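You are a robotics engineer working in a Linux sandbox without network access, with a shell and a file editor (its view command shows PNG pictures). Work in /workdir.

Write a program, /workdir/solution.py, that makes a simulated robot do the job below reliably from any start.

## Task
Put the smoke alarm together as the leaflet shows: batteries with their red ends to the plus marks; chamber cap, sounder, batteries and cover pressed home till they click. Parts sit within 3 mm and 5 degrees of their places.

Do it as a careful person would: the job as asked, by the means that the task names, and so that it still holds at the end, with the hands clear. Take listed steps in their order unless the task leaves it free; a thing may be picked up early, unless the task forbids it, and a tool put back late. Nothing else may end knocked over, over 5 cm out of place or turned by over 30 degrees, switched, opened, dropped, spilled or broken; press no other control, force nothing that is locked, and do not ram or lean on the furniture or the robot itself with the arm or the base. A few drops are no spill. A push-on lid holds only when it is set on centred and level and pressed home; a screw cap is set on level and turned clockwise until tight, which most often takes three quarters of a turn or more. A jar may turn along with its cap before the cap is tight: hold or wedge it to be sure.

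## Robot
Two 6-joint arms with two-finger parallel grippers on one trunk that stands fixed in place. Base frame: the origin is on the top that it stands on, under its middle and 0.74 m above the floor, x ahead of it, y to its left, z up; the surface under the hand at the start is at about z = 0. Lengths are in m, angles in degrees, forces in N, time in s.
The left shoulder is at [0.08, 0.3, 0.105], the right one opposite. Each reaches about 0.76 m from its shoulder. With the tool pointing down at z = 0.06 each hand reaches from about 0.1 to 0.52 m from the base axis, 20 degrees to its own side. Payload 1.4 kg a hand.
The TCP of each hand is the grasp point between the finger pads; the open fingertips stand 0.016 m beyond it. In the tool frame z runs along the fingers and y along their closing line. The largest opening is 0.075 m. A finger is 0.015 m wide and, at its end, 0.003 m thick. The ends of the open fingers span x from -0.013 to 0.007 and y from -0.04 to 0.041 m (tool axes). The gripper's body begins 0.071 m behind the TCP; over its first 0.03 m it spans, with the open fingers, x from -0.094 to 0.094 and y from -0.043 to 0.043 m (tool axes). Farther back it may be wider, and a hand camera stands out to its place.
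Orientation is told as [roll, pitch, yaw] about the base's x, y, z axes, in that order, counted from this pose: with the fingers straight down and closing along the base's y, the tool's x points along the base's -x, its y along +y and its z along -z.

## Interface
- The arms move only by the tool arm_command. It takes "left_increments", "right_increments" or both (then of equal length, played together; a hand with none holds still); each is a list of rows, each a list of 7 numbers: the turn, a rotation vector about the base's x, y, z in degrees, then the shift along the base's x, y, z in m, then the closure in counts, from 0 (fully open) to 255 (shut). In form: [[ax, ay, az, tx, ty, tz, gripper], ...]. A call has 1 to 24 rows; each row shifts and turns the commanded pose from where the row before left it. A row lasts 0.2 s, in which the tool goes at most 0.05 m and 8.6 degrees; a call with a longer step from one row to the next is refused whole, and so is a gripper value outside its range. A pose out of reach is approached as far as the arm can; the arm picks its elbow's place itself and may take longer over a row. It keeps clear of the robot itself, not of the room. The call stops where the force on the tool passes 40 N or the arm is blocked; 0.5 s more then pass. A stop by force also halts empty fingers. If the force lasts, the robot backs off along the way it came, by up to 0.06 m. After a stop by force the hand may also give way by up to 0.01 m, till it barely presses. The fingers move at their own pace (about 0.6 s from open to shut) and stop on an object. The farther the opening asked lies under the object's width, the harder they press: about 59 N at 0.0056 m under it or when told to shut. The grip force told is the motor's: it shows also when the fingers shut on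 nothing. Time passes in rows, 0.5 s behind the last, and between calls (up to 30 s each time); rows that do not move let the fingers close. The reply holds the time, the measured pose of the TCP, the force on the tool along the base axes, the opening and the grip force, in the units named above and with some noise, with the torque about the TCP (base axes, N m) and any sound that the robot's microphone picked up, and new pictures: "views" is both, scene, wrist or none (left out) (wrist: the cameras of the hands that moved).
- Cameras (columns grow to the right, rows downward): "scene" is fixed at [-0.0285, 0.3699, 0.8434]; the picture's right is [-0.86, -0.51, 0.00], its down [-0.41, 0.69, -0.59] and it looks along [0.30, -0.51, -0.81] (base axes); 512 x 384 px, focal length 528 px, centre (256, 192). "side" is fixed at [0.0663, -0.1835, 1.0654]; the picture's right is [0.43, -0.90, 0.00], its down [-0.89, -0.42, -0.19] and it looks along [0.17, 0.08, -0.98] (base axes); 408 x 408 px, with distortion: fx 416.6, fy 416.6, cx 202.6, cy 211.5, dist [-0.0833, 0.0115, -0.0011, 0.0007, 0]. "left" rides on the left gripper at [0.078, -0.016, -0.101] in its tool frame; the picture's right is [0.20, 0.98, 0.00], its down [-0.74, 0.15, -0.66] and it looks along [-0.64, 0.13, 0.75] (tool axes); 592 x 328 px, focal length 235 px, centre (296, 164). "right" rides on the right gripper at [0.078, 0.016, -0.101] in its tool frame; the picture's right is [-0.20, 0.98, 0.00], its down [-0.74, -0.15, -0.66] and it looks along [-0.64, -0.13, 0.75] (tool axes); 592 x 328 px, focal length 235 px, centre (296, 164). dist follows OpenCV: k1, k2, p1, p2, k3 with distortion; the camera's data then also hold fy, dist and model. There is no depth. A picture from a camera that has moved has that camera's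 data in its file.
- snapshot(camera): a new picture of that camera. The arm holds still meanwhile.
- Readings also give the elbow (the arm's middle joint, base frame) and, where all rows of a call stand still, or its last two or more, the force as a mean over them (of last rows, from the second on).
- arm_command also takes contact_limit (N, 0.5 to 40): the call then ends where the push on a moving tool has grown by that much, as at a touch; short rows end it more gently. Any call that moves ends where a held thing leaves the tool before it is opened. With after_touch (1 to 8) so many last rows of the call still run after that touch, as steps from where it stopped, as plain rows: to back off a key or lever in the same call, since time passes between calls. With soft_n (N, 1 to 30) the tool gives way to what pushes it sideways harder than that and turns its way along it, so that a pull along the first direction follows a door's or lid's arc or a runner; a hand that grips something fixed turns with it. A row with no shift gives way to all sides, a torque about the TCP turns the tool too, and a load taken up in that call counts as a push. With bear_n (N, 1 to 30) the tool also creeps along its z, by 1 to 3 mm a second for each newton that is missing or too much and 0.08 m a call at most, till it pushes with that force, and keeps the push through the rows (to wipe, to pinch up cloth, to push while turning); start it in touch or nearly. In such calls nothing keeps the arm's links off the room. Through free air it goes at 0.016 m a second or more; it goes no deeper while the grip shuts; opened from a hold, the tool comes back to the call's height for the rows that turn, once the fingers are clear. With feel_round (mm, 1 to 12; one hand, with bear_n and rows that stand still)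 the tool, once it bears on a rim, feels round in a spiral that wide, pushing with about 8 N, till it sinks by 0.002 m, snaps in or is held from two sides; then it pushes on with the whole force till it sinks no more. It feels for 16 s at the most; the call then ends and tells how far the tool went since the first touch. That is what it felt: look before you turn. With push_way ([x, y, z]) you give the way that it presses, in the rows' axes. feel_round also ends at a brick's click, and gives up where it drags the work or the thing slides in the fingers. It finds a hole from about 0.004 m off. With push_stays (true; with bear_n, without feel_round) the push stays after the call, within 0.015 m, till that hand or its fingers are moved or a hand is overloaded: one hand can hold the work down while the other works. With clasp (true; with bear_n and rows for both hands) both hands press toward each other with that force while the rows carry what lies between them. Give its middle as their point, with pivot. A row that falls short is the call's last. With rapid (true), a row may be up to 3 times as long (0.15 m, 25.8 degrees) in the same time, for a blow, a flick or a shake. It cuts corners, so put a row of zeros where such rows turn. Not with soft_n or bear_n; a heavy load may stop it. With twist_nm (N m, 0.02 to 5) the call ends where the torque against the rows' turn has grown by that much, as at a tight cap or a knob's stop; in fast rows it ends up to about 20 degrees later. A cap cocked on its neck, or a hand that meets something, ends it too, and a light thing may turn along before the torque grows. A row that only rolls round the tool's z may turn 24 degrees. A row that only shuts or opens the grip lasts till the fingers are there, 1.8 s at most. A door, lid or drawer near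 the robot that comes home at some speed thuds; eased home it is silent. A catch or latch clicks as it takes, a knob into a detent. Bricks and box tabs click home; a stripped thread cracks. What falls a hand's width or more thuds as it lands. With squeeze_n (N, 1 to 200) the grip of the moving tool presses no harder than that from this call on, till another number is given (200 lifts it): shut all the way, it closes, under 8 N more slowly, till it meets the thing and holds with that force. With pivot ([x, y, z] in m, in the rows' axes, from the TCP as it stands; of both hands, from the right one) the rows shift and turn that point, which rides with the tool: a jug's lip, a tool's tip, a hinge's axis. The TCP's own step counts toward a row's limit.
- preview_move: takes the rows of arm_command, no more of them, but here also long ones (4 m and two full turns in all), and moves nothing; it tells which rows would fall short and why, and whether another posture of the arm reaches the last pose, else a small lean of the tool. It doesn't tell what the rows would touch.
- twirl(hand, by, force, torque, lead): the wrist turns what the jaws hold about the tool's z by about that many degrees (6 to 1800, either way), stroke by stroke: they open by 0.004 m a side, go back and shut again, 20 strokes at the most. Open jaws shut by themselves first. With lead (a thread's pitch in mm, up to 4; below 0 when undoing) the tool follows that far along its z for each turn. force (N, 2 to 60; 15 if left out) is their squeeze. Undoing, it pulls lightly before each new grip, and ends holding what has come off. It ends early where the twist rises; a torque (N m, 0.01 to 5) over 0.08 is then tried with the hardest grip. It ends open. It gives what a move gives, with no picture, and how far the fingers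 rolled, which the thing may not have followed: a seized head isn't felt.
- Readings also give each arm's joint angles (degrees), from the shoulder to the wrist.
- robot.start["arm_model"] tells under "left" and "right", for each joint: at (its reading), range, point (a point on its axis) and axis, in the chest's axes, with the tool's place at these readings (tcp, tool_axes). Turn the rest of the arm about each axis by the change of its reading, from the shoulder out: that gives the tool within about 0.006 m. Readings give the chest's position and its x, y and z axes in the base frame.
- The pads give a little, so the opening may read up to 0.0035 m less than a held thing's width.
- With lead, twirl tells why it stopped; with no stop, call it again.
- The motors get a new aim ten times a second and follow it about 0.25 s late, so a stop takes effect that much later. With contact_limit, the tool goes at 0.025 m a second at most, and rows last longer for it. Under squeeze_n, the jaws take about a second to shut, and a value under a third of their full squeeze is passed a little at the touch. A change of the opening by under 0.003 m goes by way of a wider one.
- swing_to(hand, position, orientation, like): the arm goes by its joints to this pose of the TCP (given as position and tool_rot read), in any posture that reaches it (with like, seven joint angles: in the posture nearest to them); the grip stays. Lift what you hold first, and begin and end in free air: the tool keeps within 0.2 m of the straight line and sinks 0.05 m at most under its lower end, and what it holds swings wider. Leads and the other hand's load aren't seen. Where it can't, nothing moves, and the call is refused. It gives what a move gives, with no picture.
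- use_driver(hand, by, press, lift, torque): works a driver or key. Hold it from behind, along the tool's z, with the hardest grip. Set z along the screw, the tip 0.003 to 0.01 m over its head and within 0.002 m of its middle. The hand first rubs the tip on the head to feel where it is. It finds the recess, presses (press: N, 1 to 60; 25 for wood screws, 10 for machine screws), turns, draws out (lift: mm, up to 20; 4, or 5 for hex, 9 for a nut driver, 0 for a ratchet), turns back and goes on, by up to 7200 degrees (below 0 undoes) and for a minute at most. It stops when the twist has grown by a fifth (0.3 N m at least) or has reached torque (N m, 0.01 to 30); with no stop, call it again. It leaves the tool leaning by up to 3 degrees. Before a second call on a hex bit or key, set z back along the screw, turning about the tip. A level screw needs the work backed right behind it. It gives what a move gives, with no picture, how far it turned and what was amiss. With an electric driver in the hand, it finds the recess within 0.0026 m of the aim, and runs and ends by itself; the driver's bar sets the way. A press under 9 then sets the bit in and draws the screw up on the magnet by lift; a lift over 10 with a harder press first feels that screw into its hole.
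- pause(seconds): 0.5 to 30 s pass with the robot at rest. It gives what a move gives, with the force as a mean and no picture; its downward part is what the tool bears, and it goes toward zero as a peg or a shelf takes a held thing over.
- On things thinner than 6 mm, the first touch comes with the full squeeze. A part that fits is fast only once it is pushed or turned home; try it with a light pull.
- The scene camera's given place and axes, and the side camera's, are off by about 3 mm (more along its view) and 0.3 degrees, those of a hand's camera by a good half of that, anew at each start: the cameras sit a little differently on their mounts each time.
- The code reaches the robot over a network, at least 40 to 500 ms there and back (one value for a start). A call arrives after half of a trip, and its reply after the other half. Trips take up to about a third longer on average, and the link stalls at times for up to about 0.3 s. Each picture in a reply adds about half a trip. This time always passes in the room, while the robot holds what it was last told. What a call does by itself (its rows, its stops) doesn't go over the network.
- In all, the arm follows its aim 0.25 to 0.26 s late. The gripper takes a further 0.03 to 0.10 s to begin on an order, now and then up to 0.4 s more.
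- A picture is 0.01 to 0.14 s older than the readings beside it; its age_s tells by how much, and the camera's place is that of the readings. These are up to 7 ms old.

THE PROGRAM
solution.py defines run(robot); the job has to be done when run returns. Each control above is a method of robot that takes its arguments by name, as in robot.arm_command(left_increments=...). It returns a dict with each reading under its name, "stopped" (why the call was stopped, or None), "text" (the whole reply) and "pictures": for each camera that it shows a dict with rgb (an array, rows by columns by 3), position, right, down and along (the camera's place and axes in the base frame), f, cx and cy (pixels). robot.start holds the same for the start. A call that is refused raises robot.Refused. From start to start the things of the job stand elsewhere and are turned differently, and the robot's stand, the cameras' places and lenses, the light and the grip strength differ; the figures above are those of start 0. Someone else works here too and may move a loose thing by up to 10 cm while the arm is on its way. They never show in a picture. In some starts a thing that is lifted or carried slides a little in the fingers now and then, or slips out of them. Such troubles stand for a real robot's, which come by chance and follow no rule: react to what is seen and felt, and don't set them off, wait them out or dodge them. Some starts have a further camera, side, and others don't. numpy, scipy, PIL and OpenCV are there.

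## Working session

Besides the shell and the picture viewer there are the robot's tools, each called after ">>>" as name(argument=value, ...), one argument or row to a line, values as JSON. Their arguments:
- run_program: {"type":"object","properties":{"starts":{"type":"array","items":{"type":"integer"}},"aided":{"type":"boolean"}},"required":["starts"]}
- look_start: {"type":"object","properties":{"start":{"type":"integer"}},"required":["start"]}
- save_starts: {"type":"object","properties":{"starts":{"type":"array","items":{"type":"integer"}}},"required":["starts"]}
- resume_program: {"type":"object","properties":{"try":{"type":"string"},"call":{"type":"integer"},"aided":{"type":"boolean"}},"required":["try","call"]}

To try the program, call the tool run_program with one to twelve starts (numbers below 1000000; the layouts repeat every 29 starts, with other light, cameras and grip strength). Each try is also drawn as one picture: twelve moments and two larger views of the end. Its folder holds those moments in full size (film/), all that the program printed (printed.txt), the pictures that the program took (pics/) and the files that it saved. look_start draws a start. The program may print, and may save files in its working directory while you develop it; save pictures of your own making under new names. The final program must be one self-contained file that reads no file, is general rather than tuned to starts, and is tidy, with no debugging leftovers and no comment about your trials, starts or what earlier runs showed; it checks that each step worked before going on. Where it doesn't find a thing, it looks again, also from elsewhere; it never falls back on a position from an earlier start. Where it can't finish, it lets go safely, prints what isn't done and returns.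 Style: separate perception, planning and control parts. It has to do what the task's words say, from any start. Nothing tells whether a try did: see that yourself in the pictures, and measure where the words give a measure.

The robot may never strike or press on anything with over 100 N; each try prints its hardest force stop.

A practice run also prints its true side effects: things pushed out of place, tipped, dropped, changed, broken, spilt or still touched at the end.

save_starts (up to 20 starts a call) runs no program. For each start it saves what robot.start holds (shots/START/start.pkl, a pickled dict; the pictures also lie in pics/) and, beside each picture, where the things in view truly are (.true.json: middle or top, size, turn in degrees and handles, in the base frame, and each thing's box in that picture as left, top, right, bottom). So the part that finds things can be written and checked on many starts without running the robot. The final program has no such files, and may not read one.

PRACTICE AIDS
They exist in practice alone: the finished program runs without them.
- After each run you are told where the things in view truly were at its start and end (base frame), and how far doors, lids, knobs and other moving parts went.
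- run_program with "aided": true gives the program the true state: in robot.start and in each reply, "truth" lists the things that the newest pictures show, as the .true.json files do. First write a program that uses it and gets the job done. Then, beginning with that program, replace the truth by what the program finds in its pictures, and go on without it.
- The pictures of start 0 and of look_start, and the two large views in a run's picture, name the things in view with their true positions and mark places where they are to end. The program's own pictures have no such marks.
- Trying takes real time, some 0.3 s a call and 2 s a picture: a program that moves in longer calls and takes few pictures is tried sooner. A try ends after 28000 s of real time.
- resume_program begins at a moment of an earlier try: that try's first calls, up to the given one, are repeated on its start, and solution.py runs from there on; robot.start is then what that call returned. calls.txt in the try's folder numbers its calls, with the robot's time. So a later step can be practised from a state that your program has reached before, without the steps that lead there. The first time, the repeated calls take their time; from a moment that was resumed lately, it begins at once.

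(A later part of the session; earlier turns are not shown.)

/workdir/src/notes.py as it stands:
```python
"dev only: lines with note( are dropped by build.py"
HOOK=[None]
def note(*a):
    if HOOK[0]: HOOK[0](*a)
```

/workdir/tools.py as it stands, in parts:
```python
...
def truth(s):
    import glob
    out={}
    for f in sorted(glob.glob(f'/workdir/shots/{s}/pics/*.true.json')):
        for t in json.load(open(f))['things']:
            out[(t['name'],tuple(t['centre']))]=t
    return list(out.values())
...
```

```bash
cd /workdir; cat src/e_control.py src/f_job.py
```

```text
from d_planning import *  # BUILD-DROP


# =============================================================================
# Control
# =============================================================================

# How far each joint stops short of its aim, moving down and moving up.
LEADS = np.array([(-0.15, -0.62, -0.36, -0.33, -0.33, -0.36), (0.15, 0.48, 0.36, 0.33, 0.33, 0.3)])
# The joints' stiffness, in N mm for each degree.
STIFFNESS = np.radians([80, 80, 80, 10, 10, 10]) * 1000


class Arm:
    """One arm: its calibration, and moves that make up for its joints' friction and softness."""

    def __init__(self, robot, name):
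        self.robot, self.name, self.side = robot, name, SIDES[name]
        self.errors, self.stand, self.mount = np.zeros(11), np.eye(4), nominal_mount(self.side)
        self.sightings, self.clicks = [], 0
        self.closure = 0
        self.hold(None, None)
        self.read(robot.start)
        self.aim, self.strain = self.joints, np.zeros(6)

    def read(self, reply):
        rotation = Rotation.from_euler("xyz", reply[self.name + "_tool_rot"], degrees=True).as_matrix()
        self.joints = inverse(self.side, pose(rotation, 1000 * np.array(reply[self.name + "_position"])) @ DOWN)
        self.opening = 1000 * reply[self.name + "_opening"]
        self.pictures = reply.get("pictures")
        self.force = np.array(reply[self.name + "_wrist_force"])
        self.clicks += any(text.startswith("heard") and ("snap" in text or "click" in text) for text in reply["text"].splitlines())

    @property
    def offsets(self):
        return self.errors[:6]

    def tool_at(self, joints):
        return self.stand @ forward(self.side, joints + self.offsets)

    @property
    def tool(self):
        return self.tool_at(self.joints)

    def solve(self, tool):
        return inverse(self.side, inv(self.stand) @ tool) - self.offsets

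    def balls(self, joints, opening=None, load=None):
        centres, radii, links = body_balls(self.side, joints + self.offsets, self.opening if opening is None else opening,
                                           self.load if load is None else load)
        return apply(self.stand, centres), radii, links

    def send(self, aims, **options):
        """Plays a row for each aim. Returns False if the arm was stopped on the way."""
        aims = np.clip(aims, JOINT_LOW + 0.2, JOINT_HIGH - 0.2)
        for first in range(0, len(aims), 24):
            batch = aims[first:first + 24]
            tools = forward(self.side, np.vstack([self.aim, batch]))
            steps = gap(tools[:-1], tools[1:])
            rows = [[*map(float, step[3:]), *map(float, step[:3] / 1000), self.closure] for step in steps]
            reply = self.robot.arm_command(**{self.name + "_increments": rows}, **options)
            self.read(reply)
            if reply["stopped"] or any("out of reach" in key for key in reply):
                self.aim, self.strain = self.joints, np.zeros(6)
                return False
            self.aim = batch[-1]
        return True

    def spaced(self, waypoints, stride):
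        """Aims along the waypoints, at most a stride apart at the tool and closer at both ends."""
        path = np.vstack([between(a, b, 0.5) for a, b in zip(waypoints, waypoints[1:])])
        tools = forward(self.side, path)
        steps = gap(tools[:-1], tools[1:])
        cost = np.maximum(norm(steps[:, :3], axis=1) / stride, norm(steps[:, 3:], axis=1) / 7.5)
        rows = np.r_[0, np.cumsum(cost)]
        marks = np.linspace(0, rows[-1], int(rows[-1]) + 2)[1:]
        if len(marks) > 1:
            marks = np.sort(np.r_[marks, marks[0] / 3, marks[-1] - marks[0] / 3])
        return np.transpose([np.interp(marks, rows, joint) for joint in path.T])

    def follow(self, legs):
        """Moves along legs of joint waypoints, slowing down at the end of each."""
        if legs:
            legs = [np.array(leg) for leg in legs]
            legs[-1][-1] += np.where(legs[-1][-1] > legs[-1][-2], LEADS[1], LEADS[0])
            legs[0][0], self.strain = self.aim, np.zeros(6)
            if not self.send(np.vstack([self.spaced(leg, 30) for leg in legs])):
                raise Setback("the %s arm was stopped on its way" % self.name)

    def shortfall(self, tool):
        """The joint motion that takes the tool to a pose, leaving alone what is near enough."""
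        way = self.solve(tool) - self.joints
        if not np.isfinite(way).all():
            raise Setback("out of the %s arm's reach" % self.name)
        way[3:] *= np.abs(way[3:]) > 0.3
        slopes = jacobian(self.side, self.joints + self.offsets)[:3, :3]
        way[:3] += np.linalg.solve(slopes, gap(self.tool_at(self.joints + way), tool)[:3])
        way[:3] *= np.abs(way[:3]) * norm(slopes, axis=0) > 0.25
        return way

    def step(self, tool, force=0, stride=10, **options):
        """One straight move toward a pose, pressing down with the force if the hand is held up.

        Each joint is aimed past its goal by what it lags and by what the force bends it.
        """
        way, here = self.shortfall(tool), self.tool
        lag = np.clip(self.aim - self.strain - self.joints, 2 * LEADS[0] - 0.3, 2 * LEADS[1] + 0.3) * (not force)
        line_step = gap(here, self.tool_at(self.joints + way))
        count = int(max(norm(line_step[:3]) / stride, norm(line_step[3:]) / 5)) + 1
        stations = self.solve(nudged(here, line_step * np.linspace(0, 1, count + 1)[:, None]))
        if not np.isfinite(stations).all():
            raise Setback("out of the %s arm's reach" % self.name)
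        ways = np.where(way != 0, np.diff(stations, axis=0), 0)
        self.strain = -force * np.degrees(jacobian(self.side, self.joints + self.offsets)[Z]) / STIFFNESS
        aims = self.strain + stations[1:] + np.where(
            ways > 0, np.maximum(LEADS[1], lag), np.where(ways < 0, np.minimum(LEADS[0], lag), lag))
        if not self.send(np.vstack([self.spaced([self.aim, aims[0]], 8), aims[1:], aims[-1]]), **options):
            raise Setback("the %s hand met something" % self.name)

    def settle(self, tool, tolerance=0.5, tries=6):
        for _ in range(tries):
            miss = gap(self.tool, tool)
            if max(norm(miss[:2]), abs(miss[2]) / 2, norm(miss[3:]) / 1.5) < tolerance:
                break
            self.step(tool)

    def grip(self, opening, **options):
        closure = int(np.clip(255 * (1 - opening / OPENING), 0, 255))
        if closure != self.closure:
            self.closure = closure
            self.send([self.aim] * 3, **options)

    def hold(self, part, T):
        """Notes that the hand holds a part, at T in the tool's frame."""
        self.part, self.held, self.load = part, T, load_balls(part, T) if part else NO_LOAD

    def look(self):
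        for _ in range(4):
            before = self.joints
            self.send([self.aim], views="wrist")
            if np.abs(self.joints - before).max() < 0.4:
                break
        return View(self.pictures[self.name], self.tool @ self.mount, placed(hand_solids(self.opening), self.tool))

    def anchor(self, camera):
        """Shifts the arm's model so that the camera is where it has been seen to be."""
        self.stand = camera @ inv(self.tool @ self.mount) @ self.stand

    def calibrate_mount(self, views):
        """Finds the camera's place on the hand from pictures of the open fingers."""
        views = [View(view.picture, self.mount) for view in views]
        fingers, share = fit(views, OPEN_FINGERS, np.eye(4), (2, 2, 2, 0.1, 0.1, 0.1), (9, 6, 4, 2.5, 2))
        if share > 0.5:
            self.mount = inv(fingers) @ self.mount

    def calibrate_joints(self, base):
        """Fits joint offsets, and a shift and tilt of the whole arm, to all sightings of the base."""
        joints, seen = (np.array(column) for column in zip(*self.sightings))
        spreads = np.outer(norm(seen[:, :3, 3], axis=1) / 200, (0.6, 0.6, 0.6, 0.2, 0.2, 0.2))
        foot = shift(*shoulder(self.side))

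        def misses(errors):
            self.errors, self.stand = errors, nudged(foot, np.r_[errors[6:], 0]) @ inv(foot)
            return np.r_[(gap(self.tool_at(joints) @ self.mount @ seen, base) / spreads).ravel(),
                         errors / (2, 2, 2, 4, 4, 4, 10, 10, 10, 0.8, 0.8)]

        misses(least_squares(misses, self.errors, loss="soft_l1").x)
from e_control import *  # BUILD-DROP
from notes import note  # BUILD-DROP


# =============================================================================
# The job
# =============================================================================

# Where a part is tried, relative to its seat, until it goes in.
PROBES = ((0, 0), (0, 0), (1.5, 0), (-1.5, 0), (0, 1.5), (0, -1.5))


class Job:
    def __init__(self, robot):
        self.robot, self.bench = robot, Bench()
        self.bench.arms = [Arm(robot, name) for name in SIDES]
        self.main = self.working = None

    def travel(self, arm, goal):
        arm.follow(plan_route(self.bench, arm, goal, 14 if arm.sightings else 22))

    def draw_in(self, arm):
        """Pulls a hand straight back toward its shoulder, through room that the arm already takes up."""
        reach = turn(Z, arm.side * arm.joints[0]) @ shift(150, 0, 150) @ tool_down(0, 0)
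        arm.follow([[arm.joints, np.r_[arm.solve(shift(*shoulder(arm.side)[:2]) @ reach)[:5], arm.joints[5]]]])

    def fixed_views(self):
        blockers = ROBOT_FEET + [solid.at(arm.stand) for arm in self.bench.arms
                                 for solid in arm_solids(arm.side, arm.joints + arm.offsets, arm.opening)]
        return [View(self.robot.snapshot(camera=name)["pictures"][name], blockers=blockers)
                for name in self.robot.start["pictures"] if name not in SIDES]

    def park(self, arm):
        """Folds an arm up where it is in the least way."""
        bearing, radius = (axis.ravel() for axis in np.meshgrid(np.arange(-45, 46, 15), (170, 200, 230)))
        tools = shift(*shoulder(arm.side)[:2]) @ turn(Z, arm.side * bearing) @ shift(radius - 44, 0, 130) @ DOWN
        joints = arm.solve(tools)
        merit = np.minimum(self.bench.clearance(arm, joints), 30) - 0.1 * np.abs(bearing + 15) - 0.02 * radius
        self.travel(arm, joints[np.argmax(np.where(joint_room(joints) > 3, merit, -999))])

    def sight_base(self, arm, view, doubt):
        camera = sight(view, self.bench.assembly(), self.bench.base, doubt)
        if camera is not None:
            arm.sightings.append((arm.joints, inv(camera) @ self.bench.base))
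        return camera

    def calibrate(self, arm):
        """Looks at the base from several sides to learn where the hand and its camera truly are."""
        target = apply(self.bench.base, (0, 0, FLOOR))
        views, visited = [], []
        while len(arm.sightings) < 4:
            options = viewpoints(self.bench, arm, target, (190, 230, 280, 350, 450), 15 if arm.sightings else 30)
            if len(views) > 8 or not len(options):
                raise Setback("the %s camera cannot make out the base" % arm.name)
            cameras = arm.tool_at(options) @ arm.mount
            merit = -0.25 * np.abs(norm(cameras[:, :3, 3] - target, axis=1) - (190 if arm.sightings else 250))
            merit -= 0.5 * np.abs(apply(inv(cameras), target)[:, X])
            if visited:
                merit += norm((options[:, None] - visited) * (1, 1, 1, 1, 1, 0.5), axis=-1).min(1)
            else:
                merit -= 0.3 * np.abs(options[:, 5])
            visited.append(options[np.argmax(merit)])
            self.travel(arm, visited[-1])
            views.append(arm.look())
            if self.sight_base(arm, views[-1], 8 if arm.sightings else 25) is not None:
                arm.calibrate_joints(self.bench.base)
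        arm.calibrate_mount(views)
        arm.calibrate_joints(self.bench.base)

    def hands_over(self, arm):
        """Makes room for an arm by parking the other."""
        if arm is not self.working:
            if self.working is not None:
                self.park(self.working)
            self.working = arm
        if not arm.sightings:
            self.calibrate(arm)

    def close_look(self, arm, item, doubt):
        """Corrects the pose of a loose part from the wrist camera."""
        view = arm.look()
        view.blockers += self.bench.solids(item)
        T, share = locate(view, item.thing, item.T, doubt)
        note("look", item, view, T, share)
        if share < 0.45:
            item.T = None
            raise Setback("the %s is not where it was" % item.thing.name)
        item.T = T

    def pick(self, plan):
        arm, item, part, grip = plan.arm, plan.item, plan.item.thing, plan.grip
        item.T = plan.start
        self.hands_over(arm)
        arm.grip(plan.opening)
        self.travel(arm, leaning(arm, shift(z=CRUISE + 4 - grip.tips[Z]) @ item.T @ grip.T))
        self.close_look(arm, item, 12)
        arm.step(arm.tool_at(leaning(arm, shift(z=part.height + 6 - grip.tips[Z]) @ item.T @ grip.T)))
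        self.close_look(arm, item, 3)
        arm.step(shift(z=2) @ item.T @ grip.T)
        self.close_look(arm, item, 1.5)
        arm.settle(item.T @ grip.T, 0.7)
        arm.grip(0)
        if abs(arm.opening + 1.6 - grip.width) > 2.5:
            raise Setback("the hand missed the %s" % part.name)
        arm.hold(part, inv(arm.tool) @ item.T)
        item.T = None
        arm.step(arm.tool_at(leaning(arm, shift(z=18) @ arm.tool)))
        self.check_hold(arm, arm.look())

    def check_hold(self, arm, view):
        """Measures how the part sits in the fingers."""
        T, share = locate_held(View(view.picture, arm.mount, hand_solids(arm.opening)), arm.part, arm.held)
        note("hold", arm, view, T, share)
        if share > 0.65:
            arm.hold(arm.part, T)

    def release(self, plan):
        arm, item = plan.arm, plan.item
        item.T = arm.tool @ arm.held
        arm.grip(min(plan.grip.width + 7, OPENING))
        arm.hold(None, None)
        arm.step(arm.tool_at(leaning(arm, shift(z=item.thing.height + 12 - plan.grip.tips[Z]) @ arm.tool)))

    def set_down(self, plan):
        arm = plan.arm
        self.travel(arm, leaning(arm, shift(z=14) @ plan.goal @ inv(arm.held)))
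        self.lower(arm, plan.goal, -12)
        self.release(plan)

    def height(self, arm, goal):
        return (inv(goal) @ arm.tool @ arm.held)[Z, 3]

    def lower(self, arm, goal, last):
        """Lowers the held part over a goal until it rests on something or is down to the last height."""
        stalls = 0
        while stalls < 2 and self.height(arm, goal) > last:
            before = self.height(arm, goal)
            arm.step(shift(z=before - 2.5) @ goal @ inv(arm.held), force=2 * stalls)
            stalls = stalls + 1 if before - self.height(arm, goal) < 0.7 else 0
            note("lower", arm, goal)

    def take_bearings(self, arm):
        """Ties the arm's model to the base as the camera sees it, and checks on what the hand holds."""
        view = arm.look()
        if arm.part:
            self.check_hold(arm, view)
            view.blockers += placed(arm.part.solids, arm.tool @ arm.held)
        camera = sight(view, self.bench.assembly(), self.bench.base, 3)
        note("bearings", arm, view, camera)
        if camera is not None:
            arm.anchor(camera)
            view = View(view.picture, camera, placed(view.blockers, camera @ inv(view.T)))
        return view

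    def press(self, arm, seat):
        """Presses ever harder until there has been a click, and then once more."""
        for force in range(6, 35, 4):
            clicked = arm.clicks
            arm.step(shift(z=self.height(arm, seat) - 1) @ seat @ inv(arm.held), force=force)
            note("press %d" % force, arm, seat)
            if clicked:
                break
        arm.step(arm.tool, force=1)

    def insert(self, plan):
        arm, item, part, seat = plan.arm, plan.item, plan.item.thing, plan.goal
        hovers = leaning(arm, shift(z=np.arange(part.lead_in + 12, 95, 4)) @ seat @ inv(arm.held))
        self.travel(arm, hovers[np.argmax(self.bench.clearance(arm, hovers) > 7)])
        self.take_bearings(arm)
        arm.clicks = 0
        for aside in PROBES:
            goal = shift(*aside) @ seat
            arm.step(shift(z=part.lead_in + 4) @ goal @ inv(arm.held))
            self.take_bearings(arm)
            arm.settle(shift(z=part.lead_in + 2) @ goal @ inv(arm.held), 0.4, 3)
            self.lower(arm, goal, -6 if part.clicks else 2)
            self.take_bearings(arm)
            if part.clicks and (arm.clicks or self.height(arm, seat) < part.catch):
                self.press(arm, seat)
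                self.take_bearings(arm)
            note("seated", arm, seat)
            if arm.clicks if part.clicks else self.height(arm, seat) < part.catch:
                break
        else:
            raise Setback("the %s does not go in" % part.name)
        self.release(plan)
        item.T, item.fitted = seat, True
        view = self.take_bearings(arm)
        T, share = fit([view], part, seat, (2, 2, 2, 1, 1, 1))
        note("look", item, view, T, share)
        if part is CIRCUIT:
            item.T = T

    def install(self, part, host, place):
        arm, seat = self.main, self.bench.seat(host, place)
        item = min((item for item in self.bench.items if item.thing is part and not item.fitted),
                   key=lambda item: norm(item.T[:3, 3] - seat[:3, 3]))
        plan = plan_transfer(self.bench, plan_picks(self.bench, arm, item, item.T, False), seat)
        if plan is None:
            relay = plan_relay(self.bench, arm, item, seat)
            self.pick(relay)
            self.set_down(relay)
            self.hands_over(arm)
            plan = plan_transfer(self.bench, plan_picks(self.bench, arm, item, item.T, False), seat)
        self.pick(plan)
        self.insert(plan)
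```

```bash
cd /workdir; for f in solution.py devrun.py dv.py lv.py pb.py tools.py t.py t3.py src/notes.py; do echo "#### $f"; cat $f; done
```

```text
#### solution.py
import sys; sys.path.insert(0,'/workdir')
from devrun import *
import traceback
RESUME=None
def run(robot):
    R=Proxy(robot)
    try:
        if RESUME: job,k0=restore(RESUME,R);b=job.bench;hook(R,job)
        else:
            job=Job(R);from_truth(job,robot.start['truth']);b=job.bench;hook(R,job);k0=0
            for a in b.arms: job.draw_in(a)
            V=job.fixed_views();b.base=find_base(V)
            a=job.main=min(b.arms,key=lambda a:norm(shoulder(a.side)-b.base[:3,3]))
            job.hands_over(a);say(a.name,'cal',a.errors,gap(nominal_mount(a.side),a.mount),R.n)
        for k,st in list(enumerate(STEPS))[k0:]:
            k>5 and report(job,R);checkpoint(job,R,k);say('=====',st[0].name);job.install(*st)
        job.park(job.working);report(job,R)
    except Exception: say(traceback.format_exc())
    finally: dump()
#### devrun.py
"dev: logging proxy + truth helpers"
import sys;sys.path.insert(0,'/workdir/src');sys.path.insert(0,'/workdir')
from dv import *
from f_job import *
LOG=[]
TXT=open('dev.txt','w')
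def say(*a): print(*a,file=TXT,flush=True)
class Proxy:
    def __init__(s,r): s.r=r;s.start=r.start;s.Refused=r.Refused;s.last=r.start;s.n=0;s.truth=r.start.get('truth')
    def __getattr__(s,name):
        def f(**k):
            d=getattr(s.r,name)(**k);s.last=d;s.n+=1
            if d.get('truth'): s.truth=d['truth']
            ex=[l for l in d['text'].split('\n') if not l.startswith(('left_','right_','chest','t:','stops so far')) and 'joints allow' not in l]
            if ex or d['stopped']: say('   !',s.n,name,d['stopped'],ex)
            return d
        return f
def from_truth(job,tr,start=None):
    b=job.bench
    for t in tr:
        if t['name']=='leaflet': b.leaflet=standing(1000*t['centre'][0],1000*t['centre'][1],t['yaw']+90)
        if t['name']=='battery rest': b.items.append(Item(BATTERY_REST,tpose(t)))
        if t['name'] in NAMES: b.items.append(Item(NAMES[t['name']],tpose(t)))
def dump(): pickle.dump(LOG,open('log.pkl','wb'))
import notes
def hook(R,job):
    def tr(th,T):
        c=[t for t in (R.truth or []) if NAMES.get(t['name']) is th]
        if not c: return ''
        t=min(c,key=lambda t:norm(1000*np.array(t['centre'])-T[:3,3]));return 'true %s yaw %s tilt %s'%(apply(inv(job.bench.base),1000*np.array(t['centre'])).round(1),t['yaw'],t['tilt'])
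    def keep(tag,name,v,T,**k): LOG.append(dict(tag=tag,name=name,pic=v.picture,C=v.T,blockers=[(s.corners.astype(np.float32),s.planes.astype(np.float32)) for s in v.blockers],T=T,n=R.n,base=job.bench.base,fitted=[(i.thing.name,i.T) for i in job.bench.fitted()],**k))
    def f(tag,*a):
        if tag=='look':
            it,v,T,sh=a;say(R.n,'look',it.thing.name,gap(it.T,T),'%.2f'%sh,tr(it.thing,T) if it.fitted else '');keep(tag,it.thing.name,v,T,guess=it.T)
        elif tag=='hold':
            arm,v,T,sh=a;say(R.n,' hold',gap(arm.held,T),'%.2f'%sh,'at',T[:3,3],'open %.1f'%arm.opening,tr(arm.part,arm.tool@T));keep(tag,arm.part.name,v,T,guess=arm.held,mount=arm.mount,opening=arm.opening)
        elif tag=='bearings':
            arm,v,C=a;say(R.n,' bearings',None if C is None else gap(arm.tool,C@inv(arm.mount)));keep(tag,arm.part and arm.part.name,v,C)
        elif len(a)==2 and isinstance(a[0],Arm):
            arm,goal=a;say(R.n,'  ',tag,gap(np.eye(4),inv(job.bench.base)@arm.tool@arm.held@inv(goal)@job.bench.base@shift(*(inv(job.bench.base)@goal)[:3,3])@inv(shift(*(inv(job.bench.base)@goal)[:3,3])))[3:],(inv(job.bench.base)@arm.tool@arm.held-inv(job.bench.base)@goal)[:3,3],'F',arm.force)
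        else: say(R.n,tag,*a)
    notes.HOOK[0]=f
import b_things,io
THINGS={k:v for k,v in vars(b_things).items() if isinstance(v,Thing)}
def checkpoint(job,R,extra=None):
    class P(pickle.Pickler):
        def persistent_id(s,o):
            if o is R: return 'R'
            if isinstance(o,Thing): return next((k for k,v in THINGS.items() if v is o),None)
    for a in job.bench.arms: a.pictures=None
    P(open(f'state_{R.n}.pkl','wb')).dump((job,extra));say('checkpoint',R.n)
def restore(path,R):
    class U(pickle.Unpickler):
        def persistent_load(s,k): return R if k=='R' else THINGS[k]
    R.n=int(path.split('_')[-1][:-4]);return U(open('/workdir/runs/'+path,'rb')).load()

def report(job,R):
    R.r.snapshot(camera='scene');t=R.r.snapshot(camera='side' if 'side' in R.start['pictures'] else 'scene').get('truth') or []
    say('TRUE',*['%s%s y%d t%d;'%(x['name'].split()[-1],apply(inv(job.bench.base),1000*np.array(x['centre'])).round(),x['yaw'],x['tilt']) for x in t if x['name'] in NAMES and norm(1000*np.array(x['centre'])[:2]-job.bench.base[:2,3])<80]);R.n+=2
#### dv.py
"dev helpers"
import sys;sys.path.insert(0,'/workdir/src');sys.path.insert(0,'/workdir')
import pickle,json,time,glob
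from c_perception import *
from tools import *
np.set_printoptions(precision=2,suppress=True,linewidth=200)
def readq(d,h):
    T=pose(Rotation.from_euler('xyz',d[h+'_tool_rot'],degrees=True).as_matrix()@DOWN[:3,:3],1000*np.array(d[h+'_position']))
    return inverse(SIDES[h],T)
def overlay(view,items,s=3,box=None,pad=20,gamma=.75):
    im=cv2.resize((255*(view.rgb/255)**gamma).astype(np.uint8),None,fx=s,fy=s,interpolation=cv2.INTER_CUBIC);U=[]
    for th,T in items:
        o=visible_outline(view,th,T)
        if not len(o): continue
        uv=view.project(apply(T,o[:,:3]));U.append(uv)
        f,n,px=find_edges(view,moved(o,T),2);ok=f&(np.abs(((px-uv)*n).sum(1))<.7)
        for p,k in zip((uv+.5)*s-.5,ok): cv2.circle(im,(int(p[0]*16),int(p[1]*16)),16,(0,255,255) if k else (255,0,255),-1,cv2.LINE_AA,4)
    if box=='auto' and U:
        u=U[0];box=np.r_[np.maximum(u.min(0)-pad,0),u.max(0)+pad].astype(int)
    if box is not None and not isinstance(box,str): im=im[box[1]*s:box[3]*s,box[0]*s:box[2]*s]
    return im
NAMES={'circuit board':CIRCUIT,'insect screen':SCREEN,'chamber cap':CAP,'sounder':SOUNDER,'red test plunger':PLUNGER,'blue battery':BATTERY,'alarm cover':COVER}
def tpose(t):
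    c=1000*np.array(t['centre']);return standing(c[0],c[1],t['yaw']+90,max(0,c[2]-500*t['size'][2]) if c[2]-500*t['size'][2]>2 else 0)
def tboard(tr):
    r=[t for t in tr if t['name']=='battery rest'][0]
    return standing(1000*r['centre'][0],1000*r['centre'][1],r['yaw']+90)@shift(56,185)
def bundle(groups,make,par,free,reaches=(4,3,2,2,2,2),sig=3.):
    """groups: list of dict(views,T,T0,spread,[arg]); make(par,arg)->Thing"""
    par=dict(par);p0=dict(par);probes=np.vstack([np.zeros(6),0.01*np.eye(6)])
    for reach in reaches:
        H=np.eye(len(free))/sig**2;g=np.array([par[k]-p0[k] for k in free])/sig**2;R=[]
        ths={}
        def mk(k,arg):
            if (k,arg) not in ths:
                p=dict(par)
                if k: p[k]+=.01
                ths[k,arg]=make(p,arg)
            return ths[k,arg]
        for G in groups:
            th=mk(None,G.get('arg'));G['T'],G['share']=fit(G['views'],th,G['T0'],G['spread'],(reach,),G['T']);T=G['T']
            A=[];B=[];r=[]
            for v in G['views']:
                eye=apply(inv(T),v.eye);o=th.outline(eye);vis=~hidden(eye,o[:,:3],th.solids,-.6)&v.sees(apply(T,o[:,:3]))
                if not vis.any(): continue
                f,n,px=find_edges(v,moved(o,T),reach);f&=vis
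                res=lambda TT,oo:((v.project(apply(TT,oo[f,:3]))-px[f])*n[f]).sum(-1)
                m=res(nudged(T,probes),o);r.append(m[0]);B.append((m[1:]-m[0])/.01)
                a=[]
                for k in free:
                    oo=mk(k,G.get('arg')).outline(eye);a.append((res(T,oo)-m[0])/.01 if len(oo)==len(o) else 0*m[0])
                A.append(np.array(a))
            if not r: continue
            A,B,r=np.hstack(A),np.hstack(B),np.hstack(r);w=1/(1+(5*r/reach)**2)/(.3*reach)**2;R.append(r)
            S=np.diag(1/np.square(G['spread']));K=inv((B*w)@B.T+S);AB=(A*w)@B.T
            H+=(A*w)@A.T-AB@K@AB.T;g+=(A*w)@r-AB@K@((B*w)@r+S@gap(G['T0'],T))
        d=-np.linalg.solve(H,g)
        for k,x in zip(free,d): par[k]+=x
        print(reach,'med',np.median(np.abs(np.hstack(R))).round(3),'share',np.mean([G['share'] for G in groups]).round(2))
    print(', '.join(f'{k}={par[k]:.2f}({s:.2f})' for k,s in zip(free,np.sqrt(np.diag(inv(H))))))
    return par
#### lv.py
from dv import *
def views(run):
    L=pickle.load(open(f'/workdir/runs/{run}/log.pkl','rb'))
    for l in L: l['v']=View(l['pic'],l['C'],[Solid(c,None,p) for c,p in l['blockers']])
    return L
TH={t.name:t for t in NAMES.values()}
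def crop(l,box=(200,60,420,260),s=3,ov=True):
    it=[]
    if ov and l['tag'] in('look','hold'): it=[(TH[l['name']],l['T'])]
    return overlay(l['v'],it,s,box)
#### pb.py
from dv import *
LOGS=[l for s in (4,10,15,1) for l in pickle.load(open(f'runs/012_start{s}/log.pkl','rb')) if not(s==1 and l['name']=='insect screen')]
def groups(name,tags=('hover','low','at','touch','pre','gripped','lifted')):
    G=[];last=None
    for l in LOGS:
        if l['name']!=name: continue
        if l['tag']=='hover': seq=[];G.append(seq)
        seq.append(l)
    out=[]
    for seq in G:
        T=[l for l in seq if l['tag'] in('pre','at','low')][-1]['T']
        for l in seq:
            if l['tag']=='gripped': H=inv(l['tool'])@T
            if l['tag'] not in tags: continue
            v=View(l['pic'],l['tool']@l['mount'],placed(hand_solids(l['opening']),l['tool']))
            T0=l['tool']@H if l['tag']=='lifted' else T
            held=l['tag']=='lifted'
            out.append(dict(views=[v],T0=T0,T=T0,spread=np.array([6,6,6,2 if held else .4,2 if held else .4,3]),l=l))
    return out
def init(G,th):
    for g in G: g['T'],g['share']=fit(g['views'],th,g['T0'],g['spread'],(12,9,6,4,3) if g['l']['tag']=='hover' else (6,4,3))
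def report(G):
    print('touch tip z',[round(apply(inv(g['T'])@g['l']['tool'],(3,0,16))[2],1) for g in G if g['l']['tag']=='touch'],' shares',np.array([g['share'] for g in G]).mean().round(2))
    print('held y',[round((inv(g['l']['tool'])@g['T'])[1,3],1) for g in G if g['l']['tag'] in('lifted',)])
    for t in('hover','low','at','gripped'): print(t,'dz',np.array([g['T'][2,3]-g['T0'][2,3] for g in G if g['l']['tag']==t]).round(1),end=' ')
    print()
def show(G,th,n=6,tags=('low','lifted'),s=4):
    return [overlay(g['views'][0],[(th,g['T'])],s,'auto',10) for g in G if g['l']['tag'] in tags][:n]
#### tools.py
import pickle, json, numpy as np, cv2
def load(s):
    return pickle.load(open(f'/workdir/shots/{s}/start.pkl','rb'))
def truth(s):
    import glob
    out={}
    for f in sorted(glob.glob(f'/workdir/shots/{s}/pics/*.true.json')):
        for t in json.load(open(f))['things']:
            out[(t['name'],tuple(t['centre']))]=t
    return list(out.values())
def save(name,rgb,scale=1):
    if scale!=1: rgb=cv2.resize(rgb,None,fx=scale,fy=scale,interpolation=cv2.INTER_CUBIC)
    cv2.imwrite('/workdir/tmp/'+name,cv2.cvtColor(rgb,cv2.COLOR_RGB2BGR))
def montage(ims,cols):
    h=max(i.shape[0] for i in ims); w=max(i.shape[1] for i in ims)
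    rows=(len(ims)+cols-1)//cols
    M=np.zeros((rows*h,cols*w,3),np.uint8)
    for k,i in enumerate(ims):
        r,c=divmod(k,cols); M[r*h:r*h+i.shape[0],c*w:c*w+i.shape[1]]=i
    return M
#### t.py
from t3 import *
desc=lambda p:'%d%s%s'%(round(np.degrees(np.arcsin(-p.grip.T[2,0]))),'e' if p.grip.width==50 else '','r' if p.grip.rough else '')
for s in map(int,sys.argv[1:]) if sys.argv[1:] else range(29):
    job,b,a=setup(s);o=[];t0=time.time()
    for part,host,place in STEPS:
        its=[i for i in b.items if i.thing is part and not i.fitted]
        if not its: o.append('?');continue
        it=its[0];seat=b.seat(host,place);p=plan_transfer(b,plan_picks(b,a,it,it.T,False),seat)
        if p: o.append('%s/%.0f'%(desc(p),p.merit))
        else:
            try: p=plan_relay(b,a,it,seat);o.append('R%s%s/%.0f'%('m' if p.arm is a else 'h',desc(p),p.merit))
            except Setback as e: o.append('FAIL')
        it.T=seat;it.fitted=True
    print(s,a.name,*o,'%.1fs'%(time.time()-t0))
#### t3.py
from devrun import *
B=pickle.load(open('tmp/boards.pkl','rb'))
class Rb: pass
def setup(s):
    r=Rb();r.start=load(s);job=Job(r);b=job.bench;b.base=B[s][0];from_truth(job,truth(s))
    if b.leaflet is None: b.leaflet=B[s][1]
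    for a in b.arms: a.joints=a.solve(shift(*shoulder(a.side)[:2])@turn(Z,-15*a.side)@shift(150,0,130)@DOWN)
    return job,b,min(b.arms,key=lambda a:norm(shoulder(a.side)-b.base[:3,3]))
if __name__=='__main__':
  for s in range(29):
    job,b,a=setup(s)
    for part,host,place in STEPS:
        its=[i for i in b.items if i.thing is part and not i.fitted]
        if not its: print(s,'no',part.name);continue
        it=its[0];seat=b.seat(host,place)
        best={c.name:max(pick_ease(b,c,it,it.T,p)[0].max() for p in PITCHES) for c in b.arms}
        if max(best.values())==-np.inf:
            print(s,a.name,part.name,it.T[:3,3],'yaw',round(heading(it.T[:3,0])),'base',b.base[:2,3],'inbase',(inv(b.base)@it.T)[:2,3],[round(norm(it.T[:2,3]-shoulder(c.side)[:2])) for c in b.arms])
            for c in b.arms:
              for p in (-20,-10,0,10,20,30):
                tools=it.T@grips(part,p);J=np.array([c.solve(tools),leaning(c,shift(z=15)@tools,6),leaning(c,shift(z=CRUISE)@tools)]);room=joint_room(J)
                ok=room.min(0)>0
                if ok.any():
                    g=b.clearance(c,J[:,ok],part.width+10,np.zeros((0,4)),it);k=g.min(0).argmax()
                    print('     ',c.name,p,'room',room[:,ok][:,k],'gap',g[:,k])
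        it.T=seat;it.fitted=True
#### src/notes.py
"dev only: lines with note( are dropped by build.py"
HOOK=[None]
def note(*a):
    if HOOK[0]: HOOK[0](*a)
```

```bash
cd /workdir; ls runs/018_start0 runs/018_start0/film | head -60; grep -E 'TRUE|battery|=====' runs/018_start0/dev.txt | cut -c1-260 | tail -50; cat runs/018_start0/printed.txt | tail -30
```

```text
runs/018_start0:
calls.txt
dev.txt
film
film.png
log.pkl
pics
printed.txt
solution.py
state_104.pkl
state_136.pkl
state_14.pkl
state_193.pkl
state_229.pkl
state_274.pkl
state_38.pkl
state_65.pkl

runs/018_start0/film:
00_0s.png
01_22s.png
02_47s.png
03_71s.png
04_96s.png
05_123s.png
06_154s.png
07_192s.png
08_240s.png
09_300s.png
10_368s.png
11_418s.png
===== circuit board
===== insect screen
===== chamber cap
===== sounder
===== plunger
===== battery
196 look battery [-3.9  -1.17  3.96 -0.05  0.04 -0.39] 0.96 
198 look battery [-1.8  -1.04  0.44 -0.15  0.12  0.13] 0.93 
200 look battery [-0.99  1.26  0.18 -0.14  0.11 -0.01] 0.93 
227 look battery [-0.52  1.3   1.43 -0.35 -0.33 -0.16] 0.73 true [48.9 -2.9 38. ] yaw -45.0 tilt 7
TRUE board[ 4. -4. 43.] y-45 t0; screen[  4. -36.  42.] y-149 t0; plunger[ 4. -4. 58.] y45 t0; cap[  4. -36.  53.] y120 t0; sounder[ 5. 28. 40.] y45 t0; battery[49. -3. 38.] y-45 t7;
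===== battery
233 look battery [-6.16 -1.71  4.9  -0.08 -0.02  0.22] 0.90 
235 look battery [-1.16 -0.1  -0.73 -0.15 -0.04 -0.16] 0.93 
237 look battery [-0.46  0.28  0.42 -0.2  -0.05 -0.04] 0.94 
272 look battery [ 0.   -0.1   0.44 -0.22 -0.23 -0.98] 0.84 true [-39.5  -3.5  37. ] yaw -46.0 tilt 5
TRUE board[ 4. -4. 43.] y-45 t0; screen[  4. -36.  42.] y-149 t0; plunger[ 4. -4. 58.] y45 t0; cap[  4. -36.  53.] y120 t0; sounder[ 5. 28. 40.] y45 t0; battery[-39.  -3.  37.] y-46 t5; battery[49. -3. 38.] y-45 t7;
===== cover
    k>5 and report(job,R);checkpoint(job,R,k);say('=====',st[0].name);job.install(*st)
```

```bash
cd /workdir; python3 -c "
from tools import *
for s in (0,20,3):
  for t in truth(s):
    print(s,t)
"; ls runs/018_start0/pics | tail -20
```

```text
0 {'name': 'circuit board', 'centre': [0.252, -0.23, 0.013], 'size': [0.106, 0.042, 0.026], 'yaw': 44.0, 'tilt': 0, 'foot_top_z': [0.0, 0.026], 'box': [235, 215, 263, 258]}
0 {'name': 'insect screen', 'centre': [0.095, -0.014, 0.005], 'size': [0.038, 0.038, 0.01], 'yaw': 168.0, 'tilt': 0, 'foot_top_z': [0.0, 0.01], 'box': [138, 248, 153, 262]}
0 {'name': 'red test plunger', 'centre': [0.225, 0.164, 0.022], 'size': [0.016, 0.016, 0.043], 'yaw': -65.0, 'tilt': 0, 'foot_top_z': [0.0, 0.043], 'box': [102, 175, 112, 185]}
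0 {'name': 'chamber cap', 'centre': [0.202, 0.113, 0.006], 'size': [0.038, 0.038, 0.012], 'yaw': 44.0, 'tilt': 0, 'foot_top_z': [0.0, 0.012], 'box': [114, 190, 129, 205]}
0 {'name': 'sounder', 'centre': [0.397, 0.027, 0.008], 'size': [0.03, 0.03, 0.016], 'yaw': -58.0, 'tilt': 0, 'foot_top_z': [0.0, 0.016], 'box': [178, 141, 189, 153]}
0 {'name': 'blue battery', 'centre': [0.286, -0.334, 0.007], 'size': [0.05, 0.014, 0.015], 'yaw': 104.0, 'tilt': 0, 'foot_top_z': [0.0, 0.015]}
0 {'name': 'blue battery', 'centre': [0.531, -0.083, 0.007], 'size': [0.05, 0.014, 0.015], 'yaw': 51.0, 'tilt': 0, 'foot_top_z': [0.0, 0.015], 'box': [235, 113, 247, 131]}
0 {'name': 'alarm cover', 'centre': [0.594, -0.237, 0.027], 'size': [0.142, 0.142, 0.054], 'yaw': 132.0, 'tilt': 0, 'foot_top_z': [0.0, 0.055], 'box': [276, 95, 331, 149]}
0 {'name': 'battery rest', 'centre': [0.382, -0.219, 0.006], 'size': [0.07, 0.068, 0.011], 'yaw': -45.0, 'tilt': 0, 'foot_top_z': [0.0, 0.011], 'box': [248, 174, 282, 206]}
0 {'name': 'leaflet', 'centre': [0.529, 0.136, 0.133], 'size': [0.42, 0.193, 0.265], 'yaw': -46.0, 'tilt': 0, 'foot_top_z': [0.0, 0.265], 'box': [60, -5, 253, 144]}
20 {'name': 'circuit board', 'centre': [0.184, 0.497, 0.013], 'size': [0.106, 0.042, 0.026], 'yaw': -13.0, 'tilt': 0, 'foot_top_z': [0.0, 0.026], 'box': [150, 152, 174, 165]}
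20 {'name': 'insect screen', 'centre': [0.38, 0.492, 0.005], 'size': [0.038, 0.038, 0.01], 'yaw': 24.0, 'tilt': 0, 'foot_top_z': [0.0, 0.01], 'box': [209, 148, 220, 156]}
20 {'name': 'red test plunger', 'centre': [0.263, 0.356, 0.022], 'size': [0.016, 0.016, 0.043], 'yaw': -156.0, 'tilt': 0, 'foot_top_z': [0.0, 0.043], 'box': [189, 171, 194, 185]}
20 {'name': 'chamber cap', 'centre': [0.176, 0.22, 0.006], 'size': [0.038, 0.038, 0.012], 'yaw': 33.0, 'tilt': 0, 'foot_top_z': [0.0, 0.012], 'box': [167, 211, 181, 223]}
20 {'name': 'sounder', 'centre': [0.286, 0.545, 0.008], 'size': [0.03, 0.03, 0.016], 'yaw': -167.0, 'tilt': 0, 'foot_top_z': [0.0, 0.016], 'box': [180, 143, 189, 151]}
20 {'name': 'blue battery', 'centre': [0.372, -0.036, 0.011], 'size': [0.05, 0.014, 0.015], 'yaw': -115.0, 'tilt': 9, 'foot_top_z': [0.0, 0.022]}
20 {'name': 'blue battery', 'centre': [0.149, 0.024, 0.007], 'size': [0.05, 0.014, 0.015], 'yaw': 140.0, 'tilt': 0, 'foot_top_z': [0.0, 0.015], 'box': [172, 266, 191, 278]}
20 {'name': 'alarm cover', 'centre': [0.224, -0.164, 0.027], 'size': [0.142, 0.142, 0.054], 'yaw': 102.0, 'tilt': 0, 'foot_top_z': [0.0, 0.055], 'box': [202, 309, 268, 362]}
20 {'name': 'leaflet', 'centre': [0.551, 0.267, 0.133], 'size': [0.42, 0.193, 0.265], 'yaw': -87.0, 'tilt': 0, 'foot_top_z': [0.0, 0.265], 'box': [234, 74, 367, 234]}
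20 {'name': 'battery rest', 'centre': [0.371, 0.019, 0.006], 'size': [0.07, 0.068, 0.011], 'yaw': -114.0, 'tilt': 0, 'foot_top_z': [0.0, 0.011]}
3 {'name': 'circuit board', 'centre': [0.294, 0.001, 0.013], 'size': [0.106, 0.042, 0.026], 'yaw': -66.0, 'tilt': 0, 'foot_top_z': [0.0, 0.026], 'box': [156, 168, 170, 183]}
3 {'name': 'insect screen', 'centre': [0.184, -0.26, 0.005], 'size': [0.038, 0.038, 0.01], 'yaw': -83.0, 'tilt': 0, 'foot_top_z': [0.0, 0.01], 'box': [150, 235, 165, 248]}
3 {'name': 'red test plunger', 'centre': [0.177, 0.164, 0.022], 'size': [0.016, 0.016, 0.043], 'yaw': -141.0, 'tilt': 0, 'foot_top_z': [0.0, 0.043], 'box': [91, 145, 99, 159]}
3 {'name': 'chamber cap', 'centre': [0.44, 0.053, 0.006], 'size': [0.038, 0.038, 0.012], 'yaw': -121.0, 'tilt': 0, 'foot_top_z': [0.0, 0.012], 'box': [181, 144, 193, 154]}
3 {'name': 'sounder', 'centre': [0.452, -0.339, 0.008], 'size': [0.03, 0.03, 0.016], 'yaw': 1.0, 'tilt': 0, 'foot_top_z': [0.0, 0.016], 'box': [257, 216, 269, 228]}
3 {'name': 'blue battery', 'centre': [0.428, -0.398, 0.007], 'size': [0.05, 0.014, 0.015], 'yaw': 68.0, 'tilt': 0, 'foot_top_z': [0.0, 0.015], 'box': [265, 230, 275, 248]}
3 {'name': 'blue battery', 'centre': [0.332, -0.425, 0.011], 'size': [0.05, 0.014, 0.015], 'yaw': 127.0, 'tilt': 20, 'foot_top_z': [-0.002, 0.024], 'box': [233, 255, 256, 265]}
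3 {'name': 'alarm cover', 'centre': [0.427, -0.658, 0.027], 'size': [0.142, 0.142, 0.054], 'yaw': -21.0, 'tilt': 0, 'foot_top_z': [0.0, 0.055], 'box': [308, 280, 380, 347]}
3 {'name': 'battery rest', 'centre': [0.317, -0.478, 0.006], 'size': [0.07, 0.068, 0.011], 'yaw': -78.0, 'tilt': 0, 'foot_top_z': [0.0, 0.011], 'box': [230, 264, 273, 298]}
3 {'name': 'leaflet', 'centre': [0.603, -0.144, 0.133], 'size': [0.42, 0.193, 0.265], 'yaw': -87.0, 'tilt': 0, 'foot_top_z': [0.0, 0.265], 'box': [202, 55, 350, 219]}
274_right.json
274_right.png
284_right.json
284_right.png
287_right.json
287_right.png
289_right.json
289_right.png
303_right.json
303_right.png
308_right.json
308_right.png
312_right.json
312_right.png
313_scene.json
313_scene.png
314_side.json
314_side.png
317_right.json
317_right.png
```

```bash
cd /workdir; ls runs/018_start0/pics | grep -i true | head; cat runs/018_start0/pics/314_side.json | head -c 1200; echo; tail -5 runs/018_start0/calls.txt; cat runs/018_start0/dev.txt | sed -n '/===== battery/,$p' | cut -c1-220 | head -80
```

```text
{"position": [0.0663, -0.1835, 1.0654], "right": [0.4285, -0.9035, 0.0], "down": [-0.8864, -0.4204, -0.1937], "along": [0.175, 0.083, -0.9811], "f": 416.6, "cx": 202.6, "cy": 211.5, "fy": 416.6, "dist": [-0.0833, 0.0115, -0.0011, 0.0007, 0], "model": "radial", "age_s": 0.129}
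273 410.7 s snapshot
274 410.8 s snapshot
275 412.5 s arm_command
276 417.4 s arm_command
277 418.2 s arm_command
===== battery
196 look battery [-3.9  -1.17  3.96 -0.05  0.04 -0.39] 0.96 
198 look battery [-1.8  -1.04  0.44 -0.15  0.12  0.13] 0.93 
200 look battery [-0.99  1.26  0.18 -0.14  0.11 -0.01] 0.93 
203  hold [ 0.14 -0.21 -0.1   0.    0.1   0.33] 0.97 at [ 4.44 -0.25 19.29] open 13.0 true [ 149.1 -196.8   27. ] yaw 50.0 tilt 3
205  hold [ 1.05  0.31  0.18 -0.    0.95 -0.34] 0.78 at [ 5.49  0.06 19.47] open 13.1 true [48.9 -4.3 53. ] yaw -45.0 tilt 9
205  bearings [ 2.85 -0.08 -1.66 -0.68  0.68 -0.21]
207  hold [ 0.04 -0.02 -0.04 -0.    0.13 -0.04] 0.75 at [ 5.53  0.05 19.44] open 13.1 true [48.2 -5.  55. ] yaw -46.0 tilt 7
207  bearings [ 0.16 -0.12  0.04  0.05  0.04 -0.11]
211    lower [-0.19 -0.2  -0.09] [ 1.17 -0.05 13.6 ] F [ 0.2 -1.2  0.7]
212    lower [-0.22  0.08 -0.1 ] [0.14 0.25 9.56] F [ 1.7  2.  -0.1]
213    lower [-0.19 -0.3  -0.26] [ 1.24 -0.94  8.23] F [1.9 2.4 0.1]
214    lower [ 0.01 -0.19 -0.  ] [0.66 1.14 6.12] F [-0.1  0.2  2.4]
215    lower [ 0.01 -0.19 -0.2 ] [ 0.63 -0.12  6.03] F [1.1 1.6 3.7]
216    lower [ 0.11 -0.27 -0.08] [0.58 1.37 5.31] F [1.2 1.  4.9]
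217    lower [ 0.11 -0.18 -0.21] [ 0.73 -0.09  5.32] F [-1.2 -0.4  2.9]
218    lower [ 0.11 -0.18 -0.21] [ 0.73 -0.09  5.22] F [-0.2 -0.5  4.4]
219  hold [-0.   -0.2   0.08  0.    0.28  0.34] 0.67 at [ 5.53 -0.15 19.52] open 13.1 true [48.9 -2.9 42. ] yaw -45.0 tilt 6
219  bearings [-1.2   1.51  1.41  0.23 -0.27  0.21]
220    press 6 [ 0.42 -0.17 -0.2 ] [-0.07  1.76  5.79] F [-2.2 -0.8  4.7]
   ! 221 arm_command None ['heard: snap']
221    press 10 [ 0.38  0.3  -0.17] [-0.16  1.9   1.05] F [-0.8  2.   9.8]
222    press 14 [ 0.42 -0.18 -0.3 ] [0.11 2.17 0.62] F [ 0.2  3.1 14.1]
224  hold [ 0.03  0.02 -0.03 -0.   -0.37 -0.03] 0.67 at [ 5.56 -0.13 19.49] open 13.1 true [48.9 -2.9 38. ] yaw -45.0 tilt 7
224  bearings [ 0.38  0.14 -0.17 -0.12 -0.02 -0.03]
224    seated [-0.13 -0.29 -0.23] [0.73 1.85 1.96] F [-0.1 -0.4  1. ]
227  bearings [-0.09 -0.08 -1.11 -0.17  0.11  0.08]
227 look battery [-0.52  1.3   1.43 -0.35 -0.33 -0.16] 0.73 true [48.9 -2.9 38. ] yaw -45.0 tilt 7
TRUE board[ 4. -4. 43.] y-45 t0; screen[  4. -36.  42.] y-149 t0; plunger[ 4. -4. 58.] y45 t0; cap[  4. -36.  53.] y120 t0; sounder[ 5. 28. 40.] y45 t0; battery[49. -3. 38.] y-45 t7;
checkpoint 229
===== battery
233 look battery [-6.16 -1.71  4.9  -0.08 -0.02  0.22] 0.90 
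235 look battery [-1.16 -0.1  -0.73 -0.15 -0.04 -0.16] 0.93 
237 look battery [-0.46  0.28  0.42 -0.2  -0.05 -0.04] 0.94 
246  hold [ 0.1   0.66 -0.18  0.    0.5  -0.18] 0.91 at [ 3.54 -0.67 18.61] open 13.0 true [-201.7 -199.1   25. ] yaw 104.0 tilt 5
249  hold [-0.12  0.08 -0.16  0.    0.29 -0.27] 0.83 at [ 3.42 -0.59 18.46] open 13.0 true [-39.5  -6.3  67. ] yaw -45.0 tilt 6
249  bearings [ 1.24 -1.63  1.81  0.55 -0.47 -0.39]
251  hold [ 0.23  0.18 -0.17  0.    0.34 -0.27] 0.83 at [ 3.65 -0.41 18.28] open 13.0 true [-40.2  -4.2  54. ] yaw -45.0 tilt 5
251  bearings [-0.06  0.28 -0.26 -0.11 -0.12 -0.12]
255    lower [ 0.01 -0.11 -0.12] [ 0.94 -0.   17.13] F [0.  0.1 0.6]
256    lower [ 0.   -0.01 -0.12] [-0.34  0.06 15.65] F [ 0.8 -0.3  1.5]
257    lower [ 0.09  0.1  -0.12] [-0.61 -0.07 12.59] F [1.3 0.1 1.4]
258    lower [ 0.08  0.2  -0.12] [-0.26  0.17 10.71] F [ 1.3 -0.4  0.7]
259    lower [ 0.09  0.1  -0.12] [-0.22 -0.19  9.03] F [0.8 0.2 1. ]
260    lower [ 0.2   0.01 -0.02] [0.08 0.94 8.01] F [ 0.2 -0.2  2.6]
261    lower [ 0.21 -0.09 -0.22] [ 0.21 -0.04  6.73] F [2.3 0.3 4.9]
262    lower [ 0.21 -0.1  -0.32] [ 0.2  -0.19  6.24] F [-0.1  0.8  5.8]
263    lower [ 0.31 -0.08 -0.13] [0.2  0.55 6.23] F [2.1 0.8 4.6]
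264  hold [ 0.01  0.14  0.01  0.    0.75 -0.45] 0.77 at [ 3.66 -0.27 18.29] open 13.0 true [-39.5  -3.5  42. ] yaw -45.0 tilt 5
264  bearings [-0.27  0.64  0.39  0.04  0.04  0.15]
265    press 6 [0.26 0.12 0.  ] [0.2  1.01 6.19] F [2.3 2.6 4.3]
   ! 266 arm_command None ['heard: snap']
266    press 10 [ 0.17 -0.09 -0.19] [-0.53  0.52  2.9 ] F [0.3 0.7 5.1]
267    press 14 [ 0.23  0.42 -0.3 ] [-0.61 -0.03  0.97] F [-1.5 -1.4 11.2]
269  hold [-0.35 -0.19  0.1  -0.    0.06  0.5 ] 0.69 at [ 3.32 -0.46 18.39] open 13.0 true [-39.5  -3.5  37. ] yaw -46.0 tilt 5
269  bearings [ 0.04  0.48 -0.58  0.09  0.02  0.12]
269    seated [ 0.57  0.36 -0.69] [0.19 0.74 1.89] F [-1.1 -1.5  0.9]
272  bearings [-1.03  0.17 -0.41 -0.13 -0.02  0.01]
272 look battery [ 0.   -0.1   0.44 -0.22 -0.23 -0.98] 0.84 true [-39.5  -3.5  37. ] yaw -46.0 tilt 5
TRUE board[ 4. -4. 43.] y-45 t0; screen[  4. -36.  42.] y-149 t0; plunger[ 4. -4. 58.] y45 t0; cap[  4. -36.  53.] y120 t0; sounder[ 5. 28. 40.] y45 t0; battery[-39.  -3.  37.] y-46 t5; battery[49. -3. 38.] y-45 t7;
checkpoint 274
===== cover
277 look cover [  1.03 -18.7    0.46   0.09   0.1    0.  ] 0.07 
Traceback (most recent call last):
  File "solution.py", line 16, in run
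    k>5 and report(job,R);checkpoint(job,R,k);say('=====',st[0].name);job.install(*st)
                                                                      ~~~~~~~~~~~^^^^^
  File "/workdir/src/f_job.py", line 205, in install
    self.pick(plan)
    ~~~~~~~~~^^^^^^
  File "/workdir/src/f_job.py", line 96, in pick
    self.close_look(arm, item, 12)
    ~~~~~~~~~~~~~~~^^^^^^^^^^^^^^^
  File "/workdir/src/f_job.py", line 87, in close_look
    raise Setback("the %s is not where it was" % item.thing.name)
a_geometry.Setback: the cover is not where it was
```

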